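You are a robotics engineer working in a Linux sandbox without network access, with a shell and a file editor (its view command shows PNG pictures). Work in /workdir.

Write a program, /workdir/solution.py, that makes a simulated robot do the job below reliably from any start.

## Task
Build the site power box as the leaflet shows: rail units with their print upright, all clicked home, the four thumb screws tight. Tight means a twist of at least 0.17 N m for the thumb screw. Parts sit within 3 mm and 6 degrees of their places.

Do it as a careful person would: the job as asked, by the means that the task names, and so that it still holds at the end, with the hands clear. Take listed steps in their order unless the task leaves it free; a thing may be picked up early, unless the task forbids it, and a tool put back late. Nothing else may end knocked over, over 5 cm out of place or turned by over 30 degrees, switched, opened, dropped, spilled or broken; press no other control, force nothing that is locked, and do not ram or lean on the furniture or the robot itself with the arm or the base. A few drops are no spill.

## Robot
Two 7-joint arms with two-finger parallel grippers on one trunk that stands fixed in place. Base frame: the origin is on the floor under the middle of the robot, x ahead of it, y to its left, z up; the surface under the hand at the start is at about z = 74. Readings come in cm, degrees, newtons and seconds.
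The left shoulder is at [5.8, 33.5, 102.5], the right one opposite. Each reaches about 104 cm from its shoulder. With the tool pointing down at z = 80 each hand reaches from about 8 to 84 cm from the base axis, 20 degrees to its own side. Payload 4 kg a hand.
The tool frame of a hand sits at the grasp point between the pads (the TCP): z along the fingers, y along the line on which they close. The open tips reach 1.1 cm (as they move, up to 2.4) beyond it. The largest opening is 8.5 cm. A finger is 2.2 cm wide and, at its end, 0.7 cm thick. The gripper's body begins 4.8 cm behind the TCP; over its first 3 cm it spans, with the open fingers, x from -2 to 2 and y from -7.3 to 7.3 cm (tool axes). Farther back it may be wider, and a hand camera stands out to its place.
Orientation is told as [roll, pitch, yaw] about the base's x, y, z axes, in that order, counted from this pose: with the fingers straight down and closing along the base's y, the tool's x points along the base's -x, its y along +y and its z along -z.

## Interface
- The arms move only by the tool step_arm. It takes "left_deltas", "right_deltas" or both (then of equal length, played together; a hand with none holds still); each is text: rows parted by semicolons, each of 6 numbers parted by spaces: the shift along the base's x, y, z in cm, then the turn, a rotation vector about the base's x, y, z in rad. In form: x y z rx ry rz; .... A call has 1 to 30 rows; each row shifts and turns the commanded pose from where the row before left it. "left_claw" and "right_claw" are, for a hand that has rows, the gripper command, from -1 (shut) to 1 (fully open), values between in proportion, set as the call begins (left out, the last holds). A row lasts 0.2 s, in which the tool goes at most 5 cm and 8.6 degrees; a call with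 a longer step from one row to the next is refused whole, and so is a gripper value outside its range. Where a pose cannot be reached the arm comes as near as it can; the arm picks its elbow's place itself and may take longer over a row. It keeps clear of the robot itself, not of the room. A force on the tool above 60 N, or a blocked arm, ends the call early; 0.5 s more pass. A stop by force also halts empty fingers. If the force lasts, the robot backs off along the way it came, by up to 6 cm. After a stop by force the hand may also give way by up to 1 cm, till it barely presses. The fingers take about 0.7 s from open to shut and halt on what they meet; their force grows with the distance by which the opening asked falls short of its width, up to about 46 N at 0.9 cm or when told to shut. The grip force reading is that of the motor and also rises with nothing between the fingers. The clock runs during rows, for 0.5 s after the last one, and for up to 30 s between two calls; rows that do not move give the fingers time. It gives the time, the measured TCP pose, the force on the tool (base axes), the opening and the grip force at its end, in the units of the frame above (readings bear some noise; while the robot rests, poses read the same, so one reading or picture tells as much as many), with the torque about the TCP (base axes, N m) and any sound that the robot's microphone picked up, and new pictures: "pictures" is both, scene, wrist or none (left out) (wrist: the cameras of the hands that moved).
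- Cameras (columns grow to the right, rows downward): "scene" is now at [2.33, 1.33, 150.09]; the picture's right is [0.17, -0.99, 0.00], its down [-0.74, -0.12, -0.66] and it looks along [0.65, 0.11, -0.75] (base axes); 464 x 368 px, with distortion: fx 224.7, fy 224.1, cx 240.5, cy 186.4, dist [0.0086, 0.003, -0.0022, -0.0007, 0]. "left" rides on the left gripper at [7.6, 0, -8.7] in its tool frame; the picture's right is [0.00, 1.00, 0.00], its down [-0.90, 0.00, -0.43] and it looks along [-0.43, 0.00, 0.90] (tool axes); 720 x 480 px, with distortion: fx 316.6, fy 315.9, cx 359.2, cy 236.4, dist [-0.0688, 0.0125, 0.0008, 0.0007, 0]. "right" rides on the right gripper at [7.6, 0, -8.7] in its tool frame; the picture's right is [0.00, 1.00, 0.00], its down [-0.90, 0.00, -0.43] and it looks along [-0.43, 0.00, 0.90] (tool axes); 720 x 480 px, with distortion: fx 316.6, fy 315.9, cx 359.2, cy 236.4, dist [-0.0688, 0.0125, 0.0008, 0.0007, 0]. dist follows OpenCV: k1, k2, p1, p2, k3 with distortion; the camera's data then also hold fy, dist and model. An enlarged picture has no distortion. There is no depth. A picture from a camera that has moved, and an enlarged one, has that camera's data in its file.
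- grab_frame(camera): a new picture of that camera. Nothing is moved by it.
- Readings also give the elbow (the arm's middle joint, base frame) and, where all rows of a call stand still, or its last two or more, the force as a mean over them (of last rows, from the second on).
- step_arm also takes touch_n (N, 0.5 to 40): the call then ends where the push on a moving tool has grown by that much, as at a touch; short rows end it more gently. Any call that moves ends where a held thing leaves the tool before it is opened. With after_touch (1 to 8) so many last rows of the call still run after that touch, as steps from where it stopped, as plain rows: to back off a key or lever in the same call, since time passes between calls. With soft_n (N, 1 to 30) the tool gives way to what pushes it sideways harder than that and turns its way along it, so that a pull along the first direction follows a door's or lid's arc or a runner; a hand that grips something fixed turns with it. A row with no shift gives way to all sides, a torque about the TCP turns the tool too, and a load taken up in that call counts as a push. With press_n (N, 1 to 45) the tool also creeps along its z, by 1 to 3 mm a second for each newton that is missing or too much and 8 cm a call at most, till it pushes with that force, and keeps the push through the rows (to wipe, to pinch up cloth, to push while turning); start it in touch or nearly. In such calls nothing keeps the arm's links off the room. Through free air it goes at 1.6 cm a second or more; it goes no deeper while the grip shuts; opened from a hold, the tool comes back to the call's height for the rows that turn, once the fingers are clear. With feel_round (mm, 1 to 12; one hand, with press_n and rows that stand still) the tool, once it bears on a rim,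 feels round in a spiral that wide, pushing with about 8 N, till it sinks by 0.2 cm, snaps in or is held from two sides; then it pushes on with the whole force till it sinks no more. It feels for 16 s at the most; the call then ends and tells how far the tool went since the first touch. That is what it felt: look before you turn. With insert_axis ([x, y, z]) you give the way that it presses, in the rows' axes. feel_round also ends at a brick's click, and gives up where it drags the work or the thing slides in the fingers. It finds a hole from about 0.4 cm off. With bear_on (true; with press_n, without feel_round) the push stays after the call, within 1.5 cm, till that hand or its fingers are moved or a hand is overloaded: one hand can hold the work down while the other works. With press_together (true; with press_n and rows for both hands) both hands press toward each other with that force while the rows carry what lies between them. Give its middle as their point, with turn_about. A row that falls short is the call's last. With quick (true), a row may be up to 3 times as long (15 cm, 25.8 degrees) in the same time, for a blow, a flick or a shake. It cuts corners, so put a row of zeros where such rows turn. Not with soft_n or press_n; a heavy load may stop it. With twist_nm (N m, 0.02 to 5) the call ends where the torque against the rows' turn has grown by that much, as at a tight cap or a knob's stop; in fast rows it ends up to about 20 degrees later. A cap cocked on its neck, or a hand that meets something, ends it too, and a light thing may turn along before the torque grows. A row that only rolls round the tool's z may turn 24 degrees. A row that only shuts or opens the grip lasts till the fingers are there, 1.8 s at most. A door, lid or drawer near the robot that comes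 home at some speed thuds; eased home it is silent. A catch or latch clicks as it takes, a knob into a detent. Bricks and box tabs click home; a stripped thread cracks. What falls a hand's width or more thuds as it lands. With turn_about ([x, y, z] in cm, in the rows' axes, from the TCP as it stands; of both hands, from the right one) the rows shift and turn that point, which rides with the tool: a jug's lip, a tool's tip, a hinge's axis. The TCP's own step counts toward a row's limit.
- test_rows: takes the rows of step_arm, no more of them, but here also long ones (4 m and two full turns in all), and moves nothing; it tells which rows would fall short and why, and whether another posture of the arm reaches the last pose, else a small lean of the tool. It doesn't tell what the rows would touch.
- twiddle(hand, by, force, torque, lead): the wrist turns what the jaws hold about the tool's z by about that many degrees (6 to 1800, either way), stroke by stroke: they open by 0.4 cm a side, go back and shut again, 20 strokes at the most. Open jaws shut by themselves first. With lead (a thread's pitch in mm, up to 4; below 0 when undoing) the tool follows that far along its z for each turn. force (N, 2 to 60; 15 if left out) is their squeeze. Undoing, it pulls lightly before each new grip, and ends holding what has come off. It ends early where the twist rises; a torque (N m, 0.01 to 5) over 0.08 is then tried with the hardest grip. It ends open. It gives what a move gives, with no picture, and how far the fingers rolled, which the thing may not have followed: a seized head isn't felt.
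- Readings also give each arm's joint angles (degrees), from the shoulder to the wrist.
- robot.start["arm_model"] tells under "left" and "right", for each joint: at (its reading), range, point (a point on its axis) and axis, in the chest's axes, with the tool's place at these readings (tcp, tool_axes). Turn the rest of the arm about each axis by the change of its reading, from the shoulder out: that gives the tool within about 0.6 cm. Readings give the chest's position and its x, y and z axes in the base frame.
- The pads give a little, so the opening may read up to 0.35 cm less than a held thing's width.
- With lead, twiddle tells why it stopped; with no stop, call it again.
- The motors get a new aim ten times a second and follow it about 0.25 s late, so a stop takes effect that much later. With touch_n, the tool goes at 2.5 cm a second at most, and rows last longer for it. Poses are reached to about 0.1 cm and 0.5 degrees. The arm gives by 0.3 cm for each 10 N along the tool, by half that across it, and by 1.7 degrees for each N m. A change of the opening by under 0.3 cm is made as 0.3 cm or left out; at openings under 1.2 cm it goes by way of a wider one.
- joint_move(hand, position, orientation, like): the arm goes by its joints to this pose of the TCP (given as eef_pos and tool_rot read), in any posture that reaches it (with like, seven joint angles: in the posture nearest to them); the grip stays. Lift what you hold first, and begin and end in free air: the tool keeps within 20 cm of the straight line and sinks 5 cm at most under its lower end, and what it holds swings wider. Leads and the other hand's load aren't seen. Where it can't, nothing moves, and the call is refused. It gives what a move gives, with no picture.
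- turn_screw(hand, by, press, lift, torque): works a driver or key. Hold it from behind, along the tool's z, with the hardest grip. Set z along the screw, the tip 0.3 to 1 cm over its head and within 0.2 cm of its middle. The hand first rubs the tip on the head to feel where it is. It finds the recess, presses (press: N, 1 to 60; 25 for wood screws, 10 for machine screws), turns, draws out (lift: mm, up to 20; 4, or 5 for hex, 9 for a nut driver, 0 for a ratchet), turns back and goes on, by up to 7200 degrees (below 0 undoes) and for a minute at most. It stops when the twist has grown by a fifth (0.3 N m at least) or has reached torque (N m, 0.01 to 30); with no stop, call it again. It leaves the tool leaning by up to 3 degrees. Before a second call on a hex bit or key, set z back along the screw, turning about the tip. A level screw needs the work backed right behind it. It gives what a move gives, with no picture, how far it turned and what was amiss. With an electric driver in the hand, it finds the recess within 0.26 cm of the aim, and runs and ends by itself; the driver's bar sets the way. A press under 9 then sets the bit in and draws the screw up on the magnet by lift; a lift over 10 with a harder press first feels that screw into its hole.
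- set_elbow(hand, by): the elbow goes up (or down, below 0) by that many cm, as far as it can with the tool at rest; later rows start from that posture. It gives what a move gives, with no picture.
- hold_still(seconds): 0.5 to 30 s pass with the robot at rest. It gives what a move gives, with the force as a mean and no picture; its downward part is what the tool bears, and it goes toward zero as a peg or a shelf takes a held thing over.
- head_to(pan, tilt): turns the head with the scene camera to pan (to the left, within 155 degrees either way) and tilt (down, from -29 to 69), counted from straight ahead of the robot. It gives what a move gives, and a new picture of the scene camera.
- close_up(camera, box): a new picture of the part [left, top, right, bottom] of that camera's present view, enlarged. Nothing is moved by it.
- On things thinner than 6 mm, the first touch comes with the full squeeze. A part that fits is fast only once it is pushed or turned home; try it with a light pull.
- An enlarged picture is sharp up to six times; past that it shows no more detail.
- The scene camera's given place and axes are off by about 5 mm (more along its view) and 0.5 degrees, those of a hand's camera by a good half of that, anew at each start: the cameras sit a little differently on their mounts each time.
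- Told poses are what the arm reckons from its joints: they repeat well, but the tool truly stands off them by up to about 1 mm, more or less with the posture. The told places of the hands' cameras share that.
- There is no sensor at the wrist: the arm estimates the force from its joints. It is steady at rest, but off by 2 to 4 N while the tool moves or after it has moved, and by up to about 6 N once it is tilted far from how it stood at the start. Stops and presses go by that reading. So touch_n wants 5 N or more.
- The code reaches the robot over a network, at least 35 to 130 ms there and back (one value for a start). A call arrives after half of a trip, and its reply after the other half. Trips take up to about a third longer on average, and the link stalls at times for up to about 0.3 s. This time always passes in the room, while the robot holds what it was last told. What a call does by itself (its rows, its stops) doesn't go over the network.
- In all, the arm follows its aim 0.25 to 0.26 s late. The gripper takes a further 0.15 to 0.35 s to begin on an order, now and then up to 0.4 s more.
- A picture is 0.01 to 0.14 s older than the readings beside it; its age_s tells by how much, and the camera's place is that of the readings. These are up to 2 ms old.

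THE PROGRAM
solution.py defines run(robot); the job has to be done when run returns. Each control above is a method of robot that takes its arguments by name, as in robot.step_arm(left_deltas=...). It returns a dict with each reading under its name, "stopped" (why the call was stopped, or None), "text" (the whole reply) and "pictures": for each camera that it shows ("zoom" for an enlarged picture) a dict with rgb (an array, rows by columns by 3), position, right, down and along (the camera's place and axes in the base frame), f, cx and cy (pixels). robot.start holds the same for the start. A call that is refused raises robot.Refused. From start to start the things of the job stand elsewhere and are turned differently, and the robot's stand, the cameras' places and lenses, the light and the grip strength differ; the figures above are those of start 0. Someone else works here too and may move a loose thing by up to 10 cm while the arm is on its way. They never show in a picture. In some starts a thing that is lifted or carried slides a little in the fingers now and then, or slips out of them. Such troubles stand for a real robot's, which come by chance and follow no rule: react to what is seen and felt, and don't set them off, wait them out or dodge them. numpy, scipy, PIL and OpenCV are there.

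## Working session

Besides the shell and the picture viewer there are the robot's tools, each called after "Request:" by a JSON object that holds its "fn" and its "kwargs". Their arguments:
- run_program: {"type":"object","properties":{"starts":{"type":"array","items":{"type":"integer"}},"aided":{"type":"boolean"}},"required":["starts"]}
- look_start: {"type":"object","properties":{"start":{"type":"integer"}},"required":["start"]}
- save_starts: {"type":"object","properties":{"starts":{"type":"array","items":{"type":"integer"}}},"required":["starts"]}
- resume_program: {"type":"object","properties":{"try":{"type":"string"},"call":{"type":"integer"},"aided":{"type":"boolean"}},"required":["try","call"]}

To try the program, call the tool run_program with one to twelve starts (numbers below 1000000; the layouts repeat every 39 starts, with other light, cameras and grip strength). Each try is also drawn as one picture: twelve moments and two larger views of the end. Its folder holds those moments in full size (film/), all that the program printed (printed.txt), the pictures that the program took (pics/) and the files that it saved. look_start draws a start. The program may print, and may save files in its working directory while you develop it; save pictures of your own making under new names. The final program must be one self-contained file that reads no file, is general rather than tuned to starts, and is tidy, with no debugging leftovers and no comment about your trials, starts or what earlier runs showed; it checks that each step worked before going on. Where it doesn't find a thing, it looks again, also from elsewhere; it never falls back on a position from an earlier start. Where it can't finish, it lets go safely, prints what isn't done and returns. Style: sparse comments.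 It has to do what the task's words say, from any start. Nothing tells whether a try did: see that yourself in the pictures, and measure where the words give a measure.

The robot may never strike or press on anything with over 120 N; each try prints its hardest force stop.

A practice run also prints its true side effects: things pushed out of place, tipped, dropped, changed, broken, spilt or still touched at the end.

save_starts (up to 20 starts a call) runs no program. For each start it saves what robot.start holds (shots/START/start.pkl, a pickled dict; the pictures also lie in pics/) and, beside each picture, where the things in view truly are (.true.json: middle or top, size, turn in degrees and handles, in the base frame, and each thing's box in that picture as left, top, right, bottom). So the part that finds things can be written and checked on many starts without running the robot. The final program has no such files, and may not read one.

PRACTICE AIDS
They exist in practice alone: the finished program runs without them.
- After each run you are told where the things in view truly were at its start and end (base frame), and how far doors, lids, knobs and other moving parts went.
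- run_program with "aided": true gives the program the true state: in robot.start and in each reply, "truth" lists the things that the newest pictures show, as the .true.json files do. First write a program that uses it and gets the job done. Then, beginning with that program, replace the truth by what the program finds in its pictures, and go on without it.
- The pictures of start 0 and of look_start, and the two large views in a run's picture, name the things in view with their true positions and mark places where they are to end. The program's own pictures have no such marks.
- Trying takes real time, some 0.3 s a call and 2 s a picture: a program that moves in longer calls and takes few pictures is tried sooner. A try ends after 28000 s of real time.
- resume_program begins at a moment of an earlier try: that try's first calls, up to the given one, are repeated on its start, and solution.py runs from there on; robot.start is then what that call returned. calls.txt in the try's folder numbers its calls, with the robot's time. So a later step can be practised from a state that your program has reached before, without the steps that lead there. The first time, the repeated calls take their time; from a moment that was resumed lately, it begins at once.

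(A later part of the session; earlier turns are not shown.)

View /tmp/end.png

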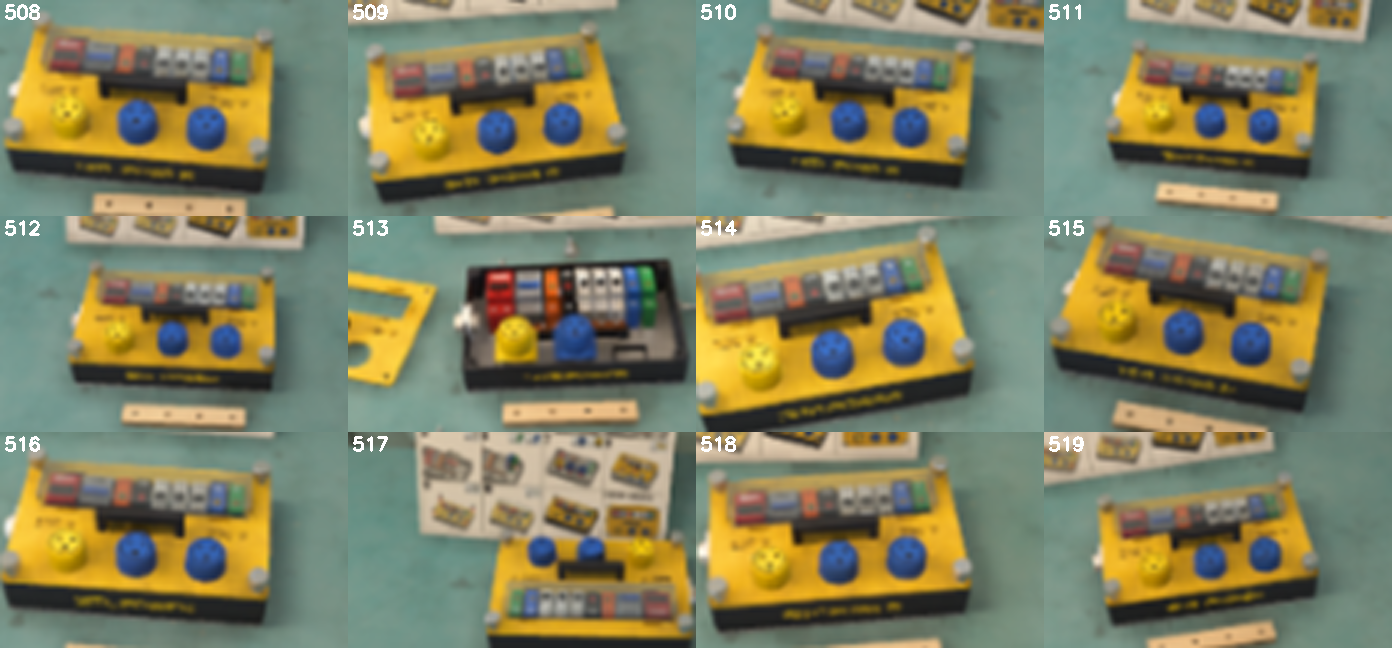

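View /tmp/wr.png

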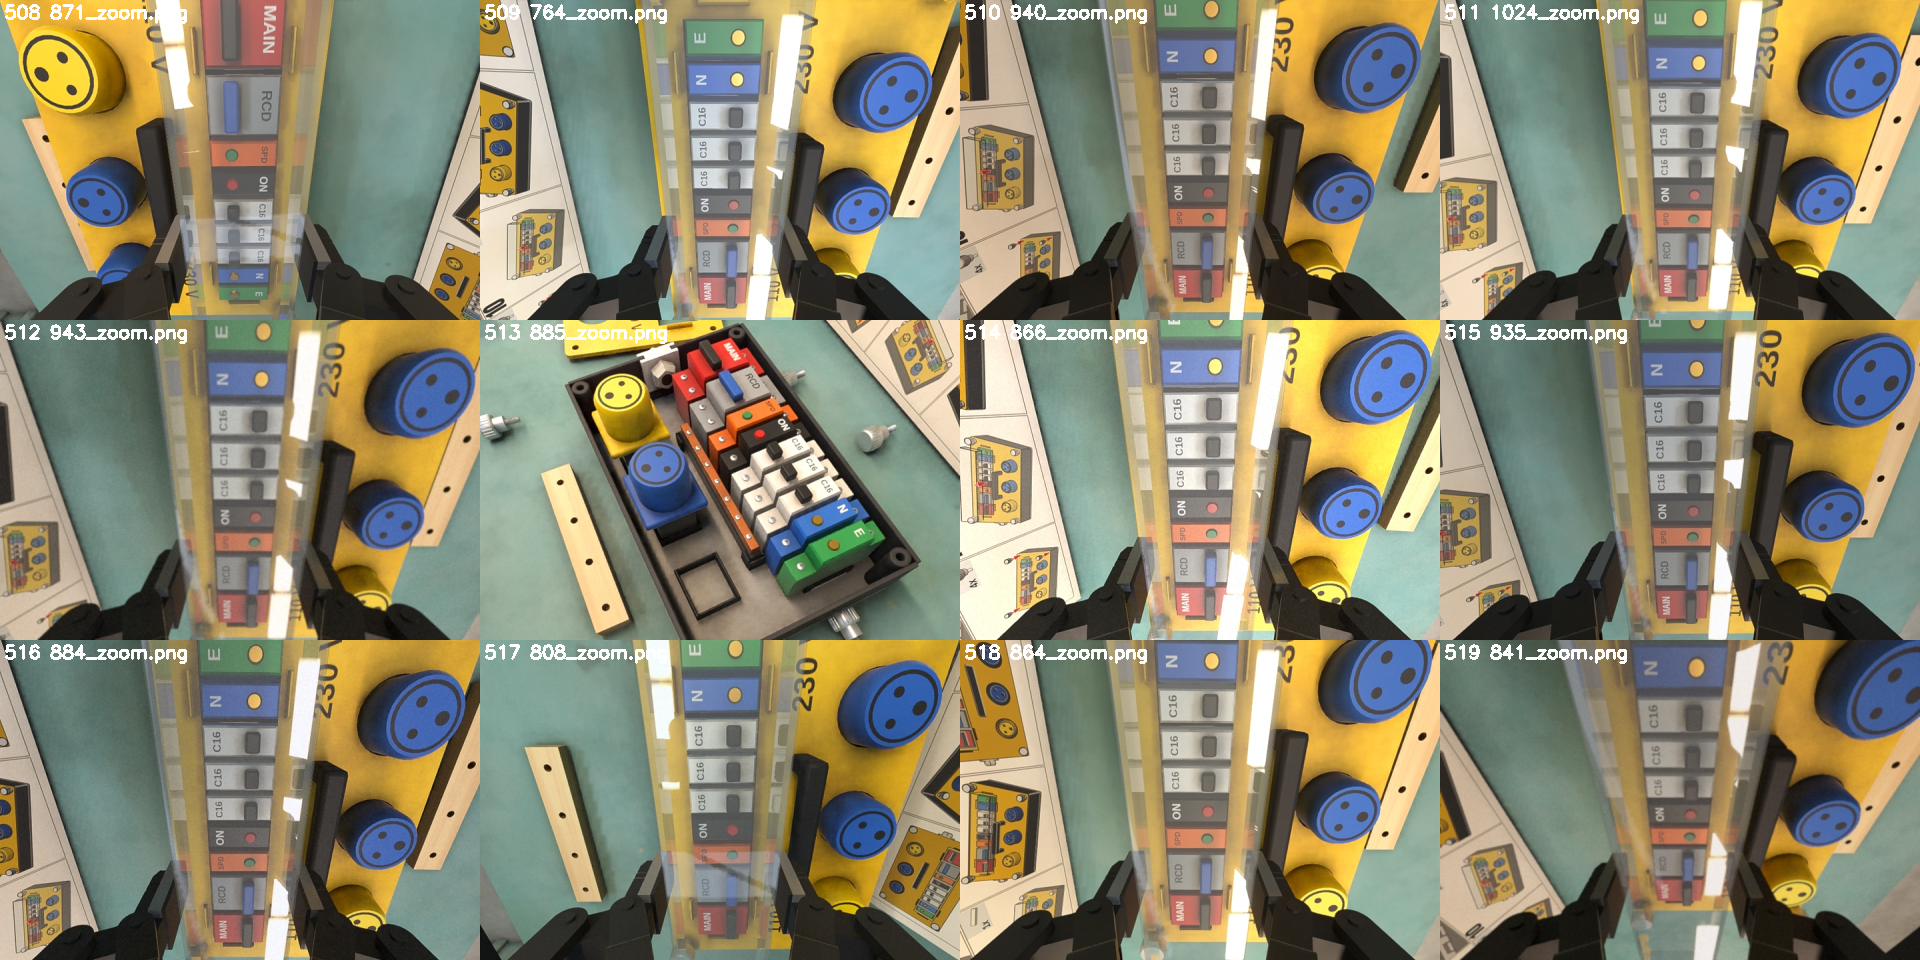

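```bash
cd /workdir && cat runs/059_start513/printed.txt | tail -30; tail -60 runs/059_start513/calls.txt | cut -c1-220; ls runs/059_start513 runs/059_start513/film; cat my/ends.py
```

```text
Mishap while fitting the busbar: the busbar does not go into its place.
Mishap while fitting the surge arrester: the right arm was interrupted: stopped in row 15 (right hand): the held thing left the tool; the commanded pose is now the measured one.
Mishap while fitting the surge arrester: the right arm was interrupted: stopped in row 22 (right hand): the held thing left the tool; the commanded pose is now the measured one.
Mishap while fitting the circuit breaker: the right arm was interrupted: stopped in row 7 (right hand): the held thing left the tool; the commanded pose is now the measured one.
Mishap while fitting the circuit breaker: the right arm was interrupted: its load slipped.
Mishap while fitting the blue outlet: the right arm was interrupted: stopped in row 5 (right hand): the held thing left the tool; the commanded pose is now the measured one.
Mishap while fitting the blue outlet: the blue outlet is not to be seen.
Mishap while fitting the blue outlet: the blue outlet is not to be seen.
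Mishap while fitting the blue outlet: the blue outlet is not to be seen.
Mishap while fitting the blue outlet: the blue outlet is not to be seen.
Mishap while fitting the blue outlet: the blue outlet is not to be seen.
Stopped: the blue outlet is not to be seen.
Not done: blue outlet not fitted, cover not fitted, thumb screw not tight, thumb screw not tight, thumb screw not tight, thumb screw not tight, window not fitted
763 1419.2 s close_up
764 1421.2 s step_arm
765 1421.4 s close_up
766 1425.4 s step_arm
767 1425.5 s close_up
768 1429.4 s step_arm
769 1429.5 s close_up
770 1432.9 s step_arm
771 1436.0 s step_arm
772 1436.0 s close_up
773 1449.5 s step_arm
774 1449.6 s close_up
775 1452.5 s step_arm
776 1457.0 s joint_move
777 1458.4 s step_arm
778 1458.5 s close_up
779 1461.7 s step_arm
780 1463.2 s step_arm
781 1463.2 s close_up
782 1466.0 s step_arm
783 1466.0 s close_up
784 1468.2 s step_arm
785 1468.3 s close_up
786 1471.1 s step_arm
787 1471.1 s close_up
788 1474.1 s step_arm
789 1474.2 s close_up
790 1476.3 s step_arm
791 1476.4 s close_up
792 1479.2 s step_arm
793 1479.2 s close_up
794 1483.2 s step_arm
795 1486.2 s step_arm
796 1486.2 s close_up
797 1488.4 s step_arm
798 1488.5 s close_up
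799 1491.5 s step_arm
800 1493.0 s step_arm
801 1493.0 s close_up
802 1495.2 s step_arm
803 1495.3 s close_up
804 1497.3 s step_arm
805 1497.4 s close_up
806 1499.5 s step_arm
807 1499.5 s close_up
808 1501.8 s step_arm
809 1501.8 s close_up
810 1503.9 s step_arm
811 1504.0 s close_up
812 1506.2 s step_arm
813 1506.3 s close_up
814 1510.3 s step_arm
815 1510.3 s close_up
816 1514.1 s step_arm
817 1514.1 s close_up
818 1517.5 s step_arm
819 1520.5 s step_arm
820 1520.6 s close_up
821 1531.4 s step_arm
822 1534.5 s step_arm
runs/059_start513:
calls.txt
film
film.png
pics
printed.txt
solution.py

runs/059_start513/film:
00_0s.png
01_39s.png
02_114s.png
03_159s.png
04_251s.png
05_350s.png
06_537s.png
07_735s.png
08_904s.png
09_1080s.png
10_1335s.png
11_1535s.png
import sys,glob,cv2,numpy as np,re
run=sys.argv[1]
tiles=[];w=[]
for d in sorted(glob.glob(f'runs/{run}_start*')):
    f=sorted(glob.glob(d+'/film/*'))[-1]; im=cv2.imread(f)
    hsv=cv2.cvtColor(im,cv2.COLOR_BGR2HSV)
    y=((hsv[...,0]>14)&(hsv[...,0]<32)&(hsv[...,1]>150)&(hsv[...,2]>90)).astype(np.float32)
    b=((hsv[...,0]>100)&(hsv[...,0]<125)&(hsv[...,1]>110)).astype(np.float32)
    s=cv2.GaussianBlur(y,(0,0),10)*cv2.GaussianBlur(b,(0,0),10); r,c=np.unravel_index(s.argmax(),s.shape)
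    t=cv2.resize(cv2.getRectSubPix(im,(116,72),(float(c-9),float(r-6))),None,fx=3,fy=3,interpolation=cv2.INTER_CUBIC)
    cv2.putText(t,d[-3:],(4,18),0,.6,(255,255,255),2); tiles.append(t)
    z=sorted(glob.glob(d+'/pics/*zoom.png'),key=lambda p:int(re.findall(r'(\d+)_zoom',p)[0]))[-1]
    t=cv2.resize(cv2.imread(z),(480,320),interpolation=cv2.INTER_AREA); cv2.putText(t,d[-3:]+' '+z.split('/')[-1],(4,18),0,.6,(255,255,255),2); w.append(t)
for n,ts in (('/tmp/end.png',tiles),('/tmp/wr.png',w)):
    ts=ts+[ts[0]*0]*(-len(ts)%4)
    cv2.imwrite(n,np.vstack([np.hstack(ts[i:i+4]) for i in range(0,len(ts),4)]))
```

```bash
cd /workdir && python -c "
import cv2,glob
im=cv2.imread('runs/059_start517/film.png'); print(im.shape)
f=sorted(glob.glob('runs/059_start517/film/*'))[-1]; a=cv2.imread(f); print(a.shape)
cv2.imwrite('/tmp/e517.png',cv2.resize(a,None,fx=3,fy=3,interpolation=cv2.INTER_CUBIC))
"; cat runs/059_start517/printed.txt; for d in runs/059_start5*; do echo $d $(tail -1 $d/printed.txt | cut -c1-80); cmp $d/solution.py solution.py; done; python /tmp/chk.py; grep -nE '#' solution.py | wc -l; grep -nE 'open\(|imwrite|pickle|truth|#D|start [0-9]|run [0-9]' solution.py | head
```

```text
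(1000, 1280, 3)
(400, 640, 3)
The power box is built.
runs/059_start508 The power box is built.
runs/059_start509 The power box is built.
runs/059_start510 The power box is built.
runs/059_start511 The power box is built.
runs/059_start512 The power box is built.
runs/059_start513 Not done: blue outlet not fitted, cover not fitted, thumb screw not tight, thumb
runs/059_start514 The power box is built.
runs/059_start515 The power box is built.
runs/059_start516 The power box is built.
runs/059_start517 The power box is built.
runs/059_start518 The power box is built.
runs/059_start519 The power box is built.
unused ['_']
undefined []
149
15
```

View /tmp/e517.png

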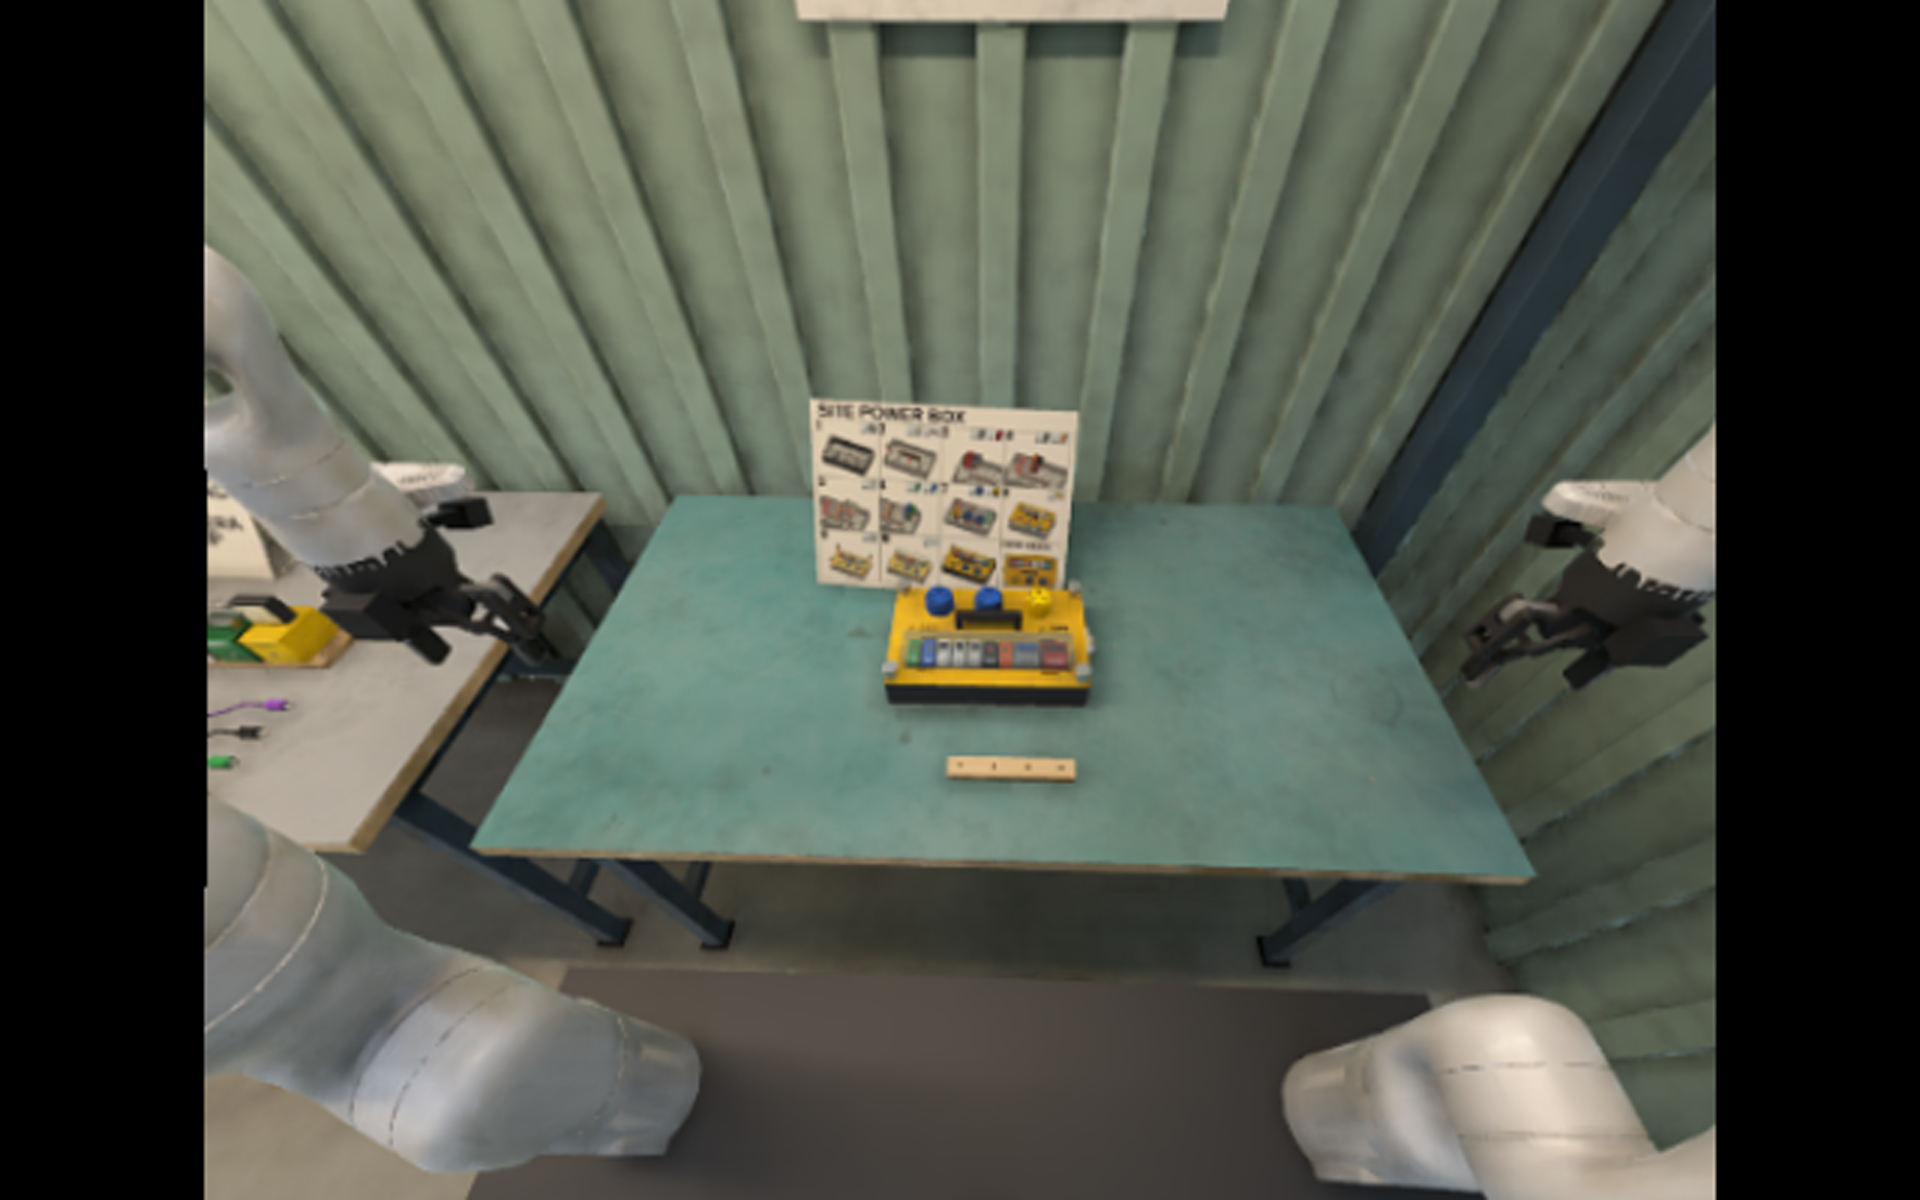

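```bash
cd /workdir && ls runs/059_start513/pics | wc -l; ls runs/059_start513/pics | grep png | sort -n | tail -220 | tr '\n' ' '; grep -nE '#' solution.py
```

```text
446
007_zoom.png 009_zoom.png 011_zoom.png 014_zoom.png 016_zoom.png 020_zoom.png 022_zoom.png 025_zoom.png 027_zoom.png 030_zoom.png 033_zoom.png 040_zoom.png 050_zoom.png 058_zoom.png 086_zoom.png 113_zoom.png 140_zoom.png 148_zoom.png 151_zoom.png 153_zoom.png 156_zoom.png 163_zoom.png 172_zoom.png 179_zoom.png 185_zoom.png 196_zoom.png 204_zoom.png 210_zoom.png 219_zoom.png 227_zoom.png 234_zoom.png 240_zoom.png 248_zoom.png 254_zoom.png 261_zoom.png 270_zoom.png 273_zoom.png 275_zoom.png 277_zoom.png 287_zoom.png 289_zoom.png 291_zoom.png 293_zoom.png 300_zoom.png 306_zoom.png 312_zoom.png 320_zoom.png 326_zoom.png 333_zoom.png 339_zoom.png 345_zoom.png 352_zoom.png 359_zoom.png 365_zoom.png 373_zoom.png 379_zoom.png 387_zoom.png 403_zoom.png 405_zoom.png 407_zoom.png 409_zoom.png 415_zoom.png 422_zoom.png 433_zoom.png 435_zoom.png 437_zoom.png 439_zoom.png 446_zoom.png 453_zoom.png 459_zoom.png 466_zoom.png 472_zoom.png 479_zoom.png 486_zoom.png 492_zoom.png 498_zoom.png 505_zoom.png 512_zoom.png 518_zoom.png 524_zoom.png 530_zoom.png 537_zoom.png 544_zoom.png 553_zoom.png 555_zoom.png 557_zoom.png 560_zoom.png 562_zoom.png 564_zoom.png 566_zoom.png 568_zoom.png 570_zoom.png 572_zoom.png 574_zoom.png 576_zoom.png 578_zoom.png 580_zoom.png 582_zoom.png 584_zoom.png 587_zoom.png 589_zoom.png 591_zoom.png 596_zoom.png 598_zoom.png 600_zoom.png 602_zoom.png 604_zoom.png 606_zoom.png 608_zoom.png 610_zoom.png 613_zoom.png 615_zoom.png 622_zoom.png 628_zoom.png 634_zoom.png 641_zoom.png 646_zoom.png 649_zoom.png 651_zoom.png 653_zoom.png 655_zoom.png 658_zoom.png 660_zoom.png 662_zoom.png 666_zoom.png 668_zoom.png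 671_zoom.png 673_zoom.png 675_zoom.png 677_zoom.png 679_zoom.png 681_zoom.png 683_zoom.png 685_zoom.png 687_zoom.png 690_zoom.png 693_zoom.png 697_zoom.png 700_zoom.png 702_zoom.png 704_zoom.png 706_zoom.png 708_zoom.png 710_zoom.png 712_zoom.png 715_zoom.png 717_zoom.png 719_zoom.png 721_zoom.png 723_zoom.png 725_zoom.png 727_zoom.png 729_zoom.png 731_zoom.png 733_zoom.png 735_zoom.png 739_zoom.png 741_zoom.png 745_zoom.png 748_zoom.png 750_zoom.png 752_zoom.png 754_zoom.png 756_zoom.png 758_zoom.png 760_zoom.png 763_zoom.png 765_zoom.png 768_zoom.png 770_zoom.png 772_zoom.png 774_zoom.png 776_zoom.png 779_zoom.png 781_zoom.png 783_zoom.png 785_zoom.png 788_zoom.png 790_zoom.png 794_zoom.png 797_zoom.png 799_zoom.png 801_zoom.png 803_zoom.png 805_zoom.png 807_zoom.png 809_zoom.png 812_zoom.png 815_zoom.png 817_zoom.png 819_zoom.png 821_zoom.png 823_zoom.png 825_zoom.png 827_zoom.png 829_zoom.png 831_zoom.png 833_zoom.png 836_zoom.png 838_zoom.png 842_zoom.png 845_zoom.png 847_zoom.png 849_zoom.png 851_zoom.png 853_zoom.png 855_zoom.png 857_zoom.png 861_zoom.png 863_zoom.png 866_zoom.png 868_zoom.png 870_zoom.png 872_zoom.png 874_zoom.png 876_zoom.png 878_zoom.png 880_zoom.png 882_zoom.png 885_zoom.png 27:# ---------------------------------------------------------------- poses
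113:# ---------------------------------------------------------------- colours
115:# Each material in deep shade, in dim light and in full light, when the table has the colour TABLE_TINT.
174:# ---------------------------------------------------------------- shapes
295:# ---------------------------------------------------------------- the parts
507:# The leaflet's order, with each part's place in the case.
582:# ---------------------------------------------------------------- seeing
1029:# ---------------------------------------------------------------- the table and what is on it
1254:# ---------------------------------------------------------------- room to move, ways to hold
1405:# ---------------------------------------------------------------- arms
1688:# ---------------------------------------------------------------- planning
2014:# ---------------------------------------------------------------- the job
2043:    # ------------------------------------------------------------ looking
2191:    # ------------------------------------------------------------ handling
2360:            # Along one axis a miss hardly shows in the height, so the place is varied along it.
```

View /workdir/runs/059_start513/film.png

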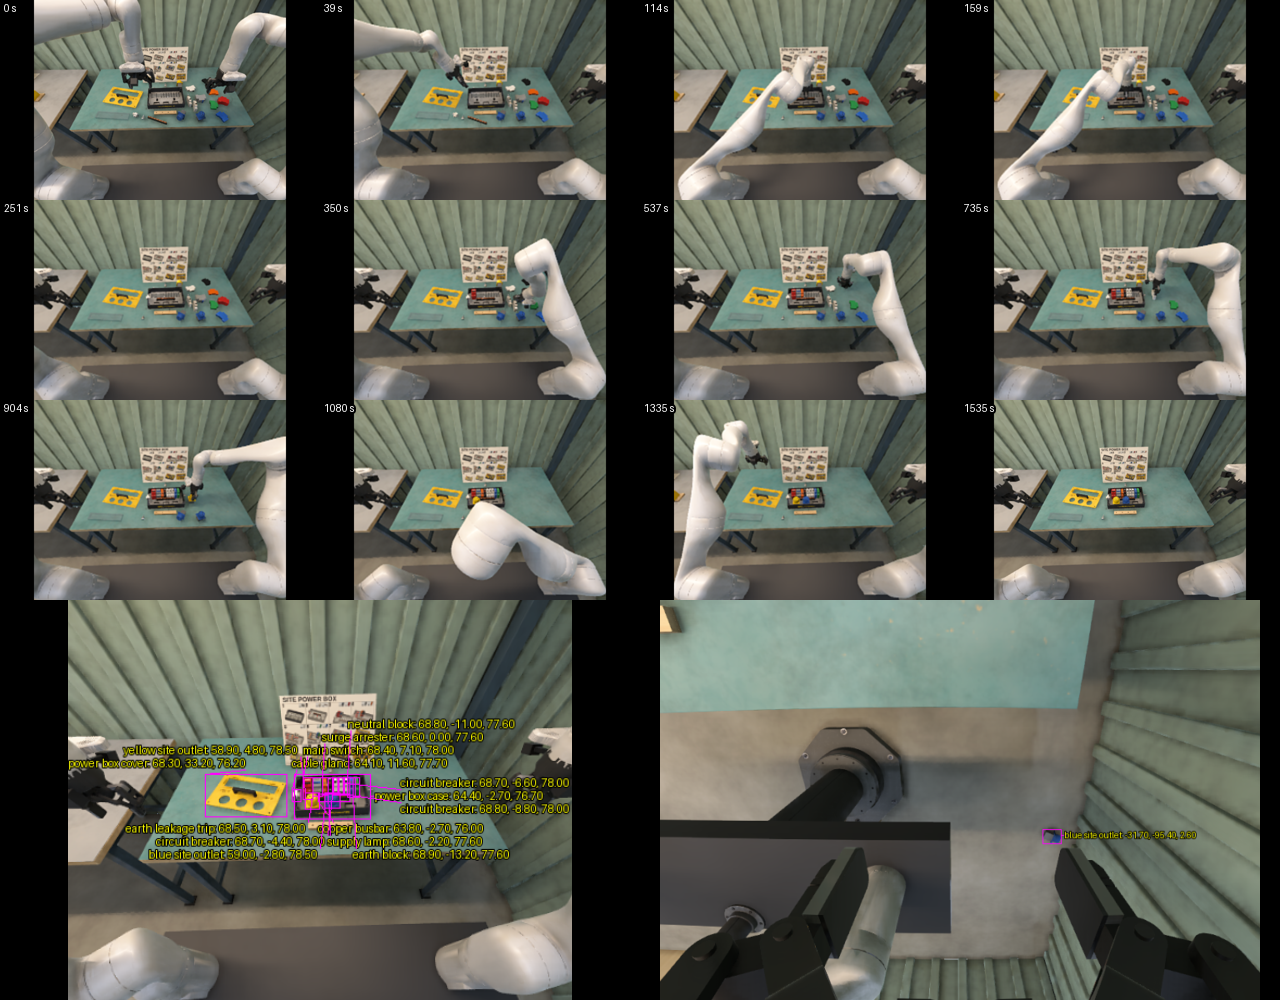

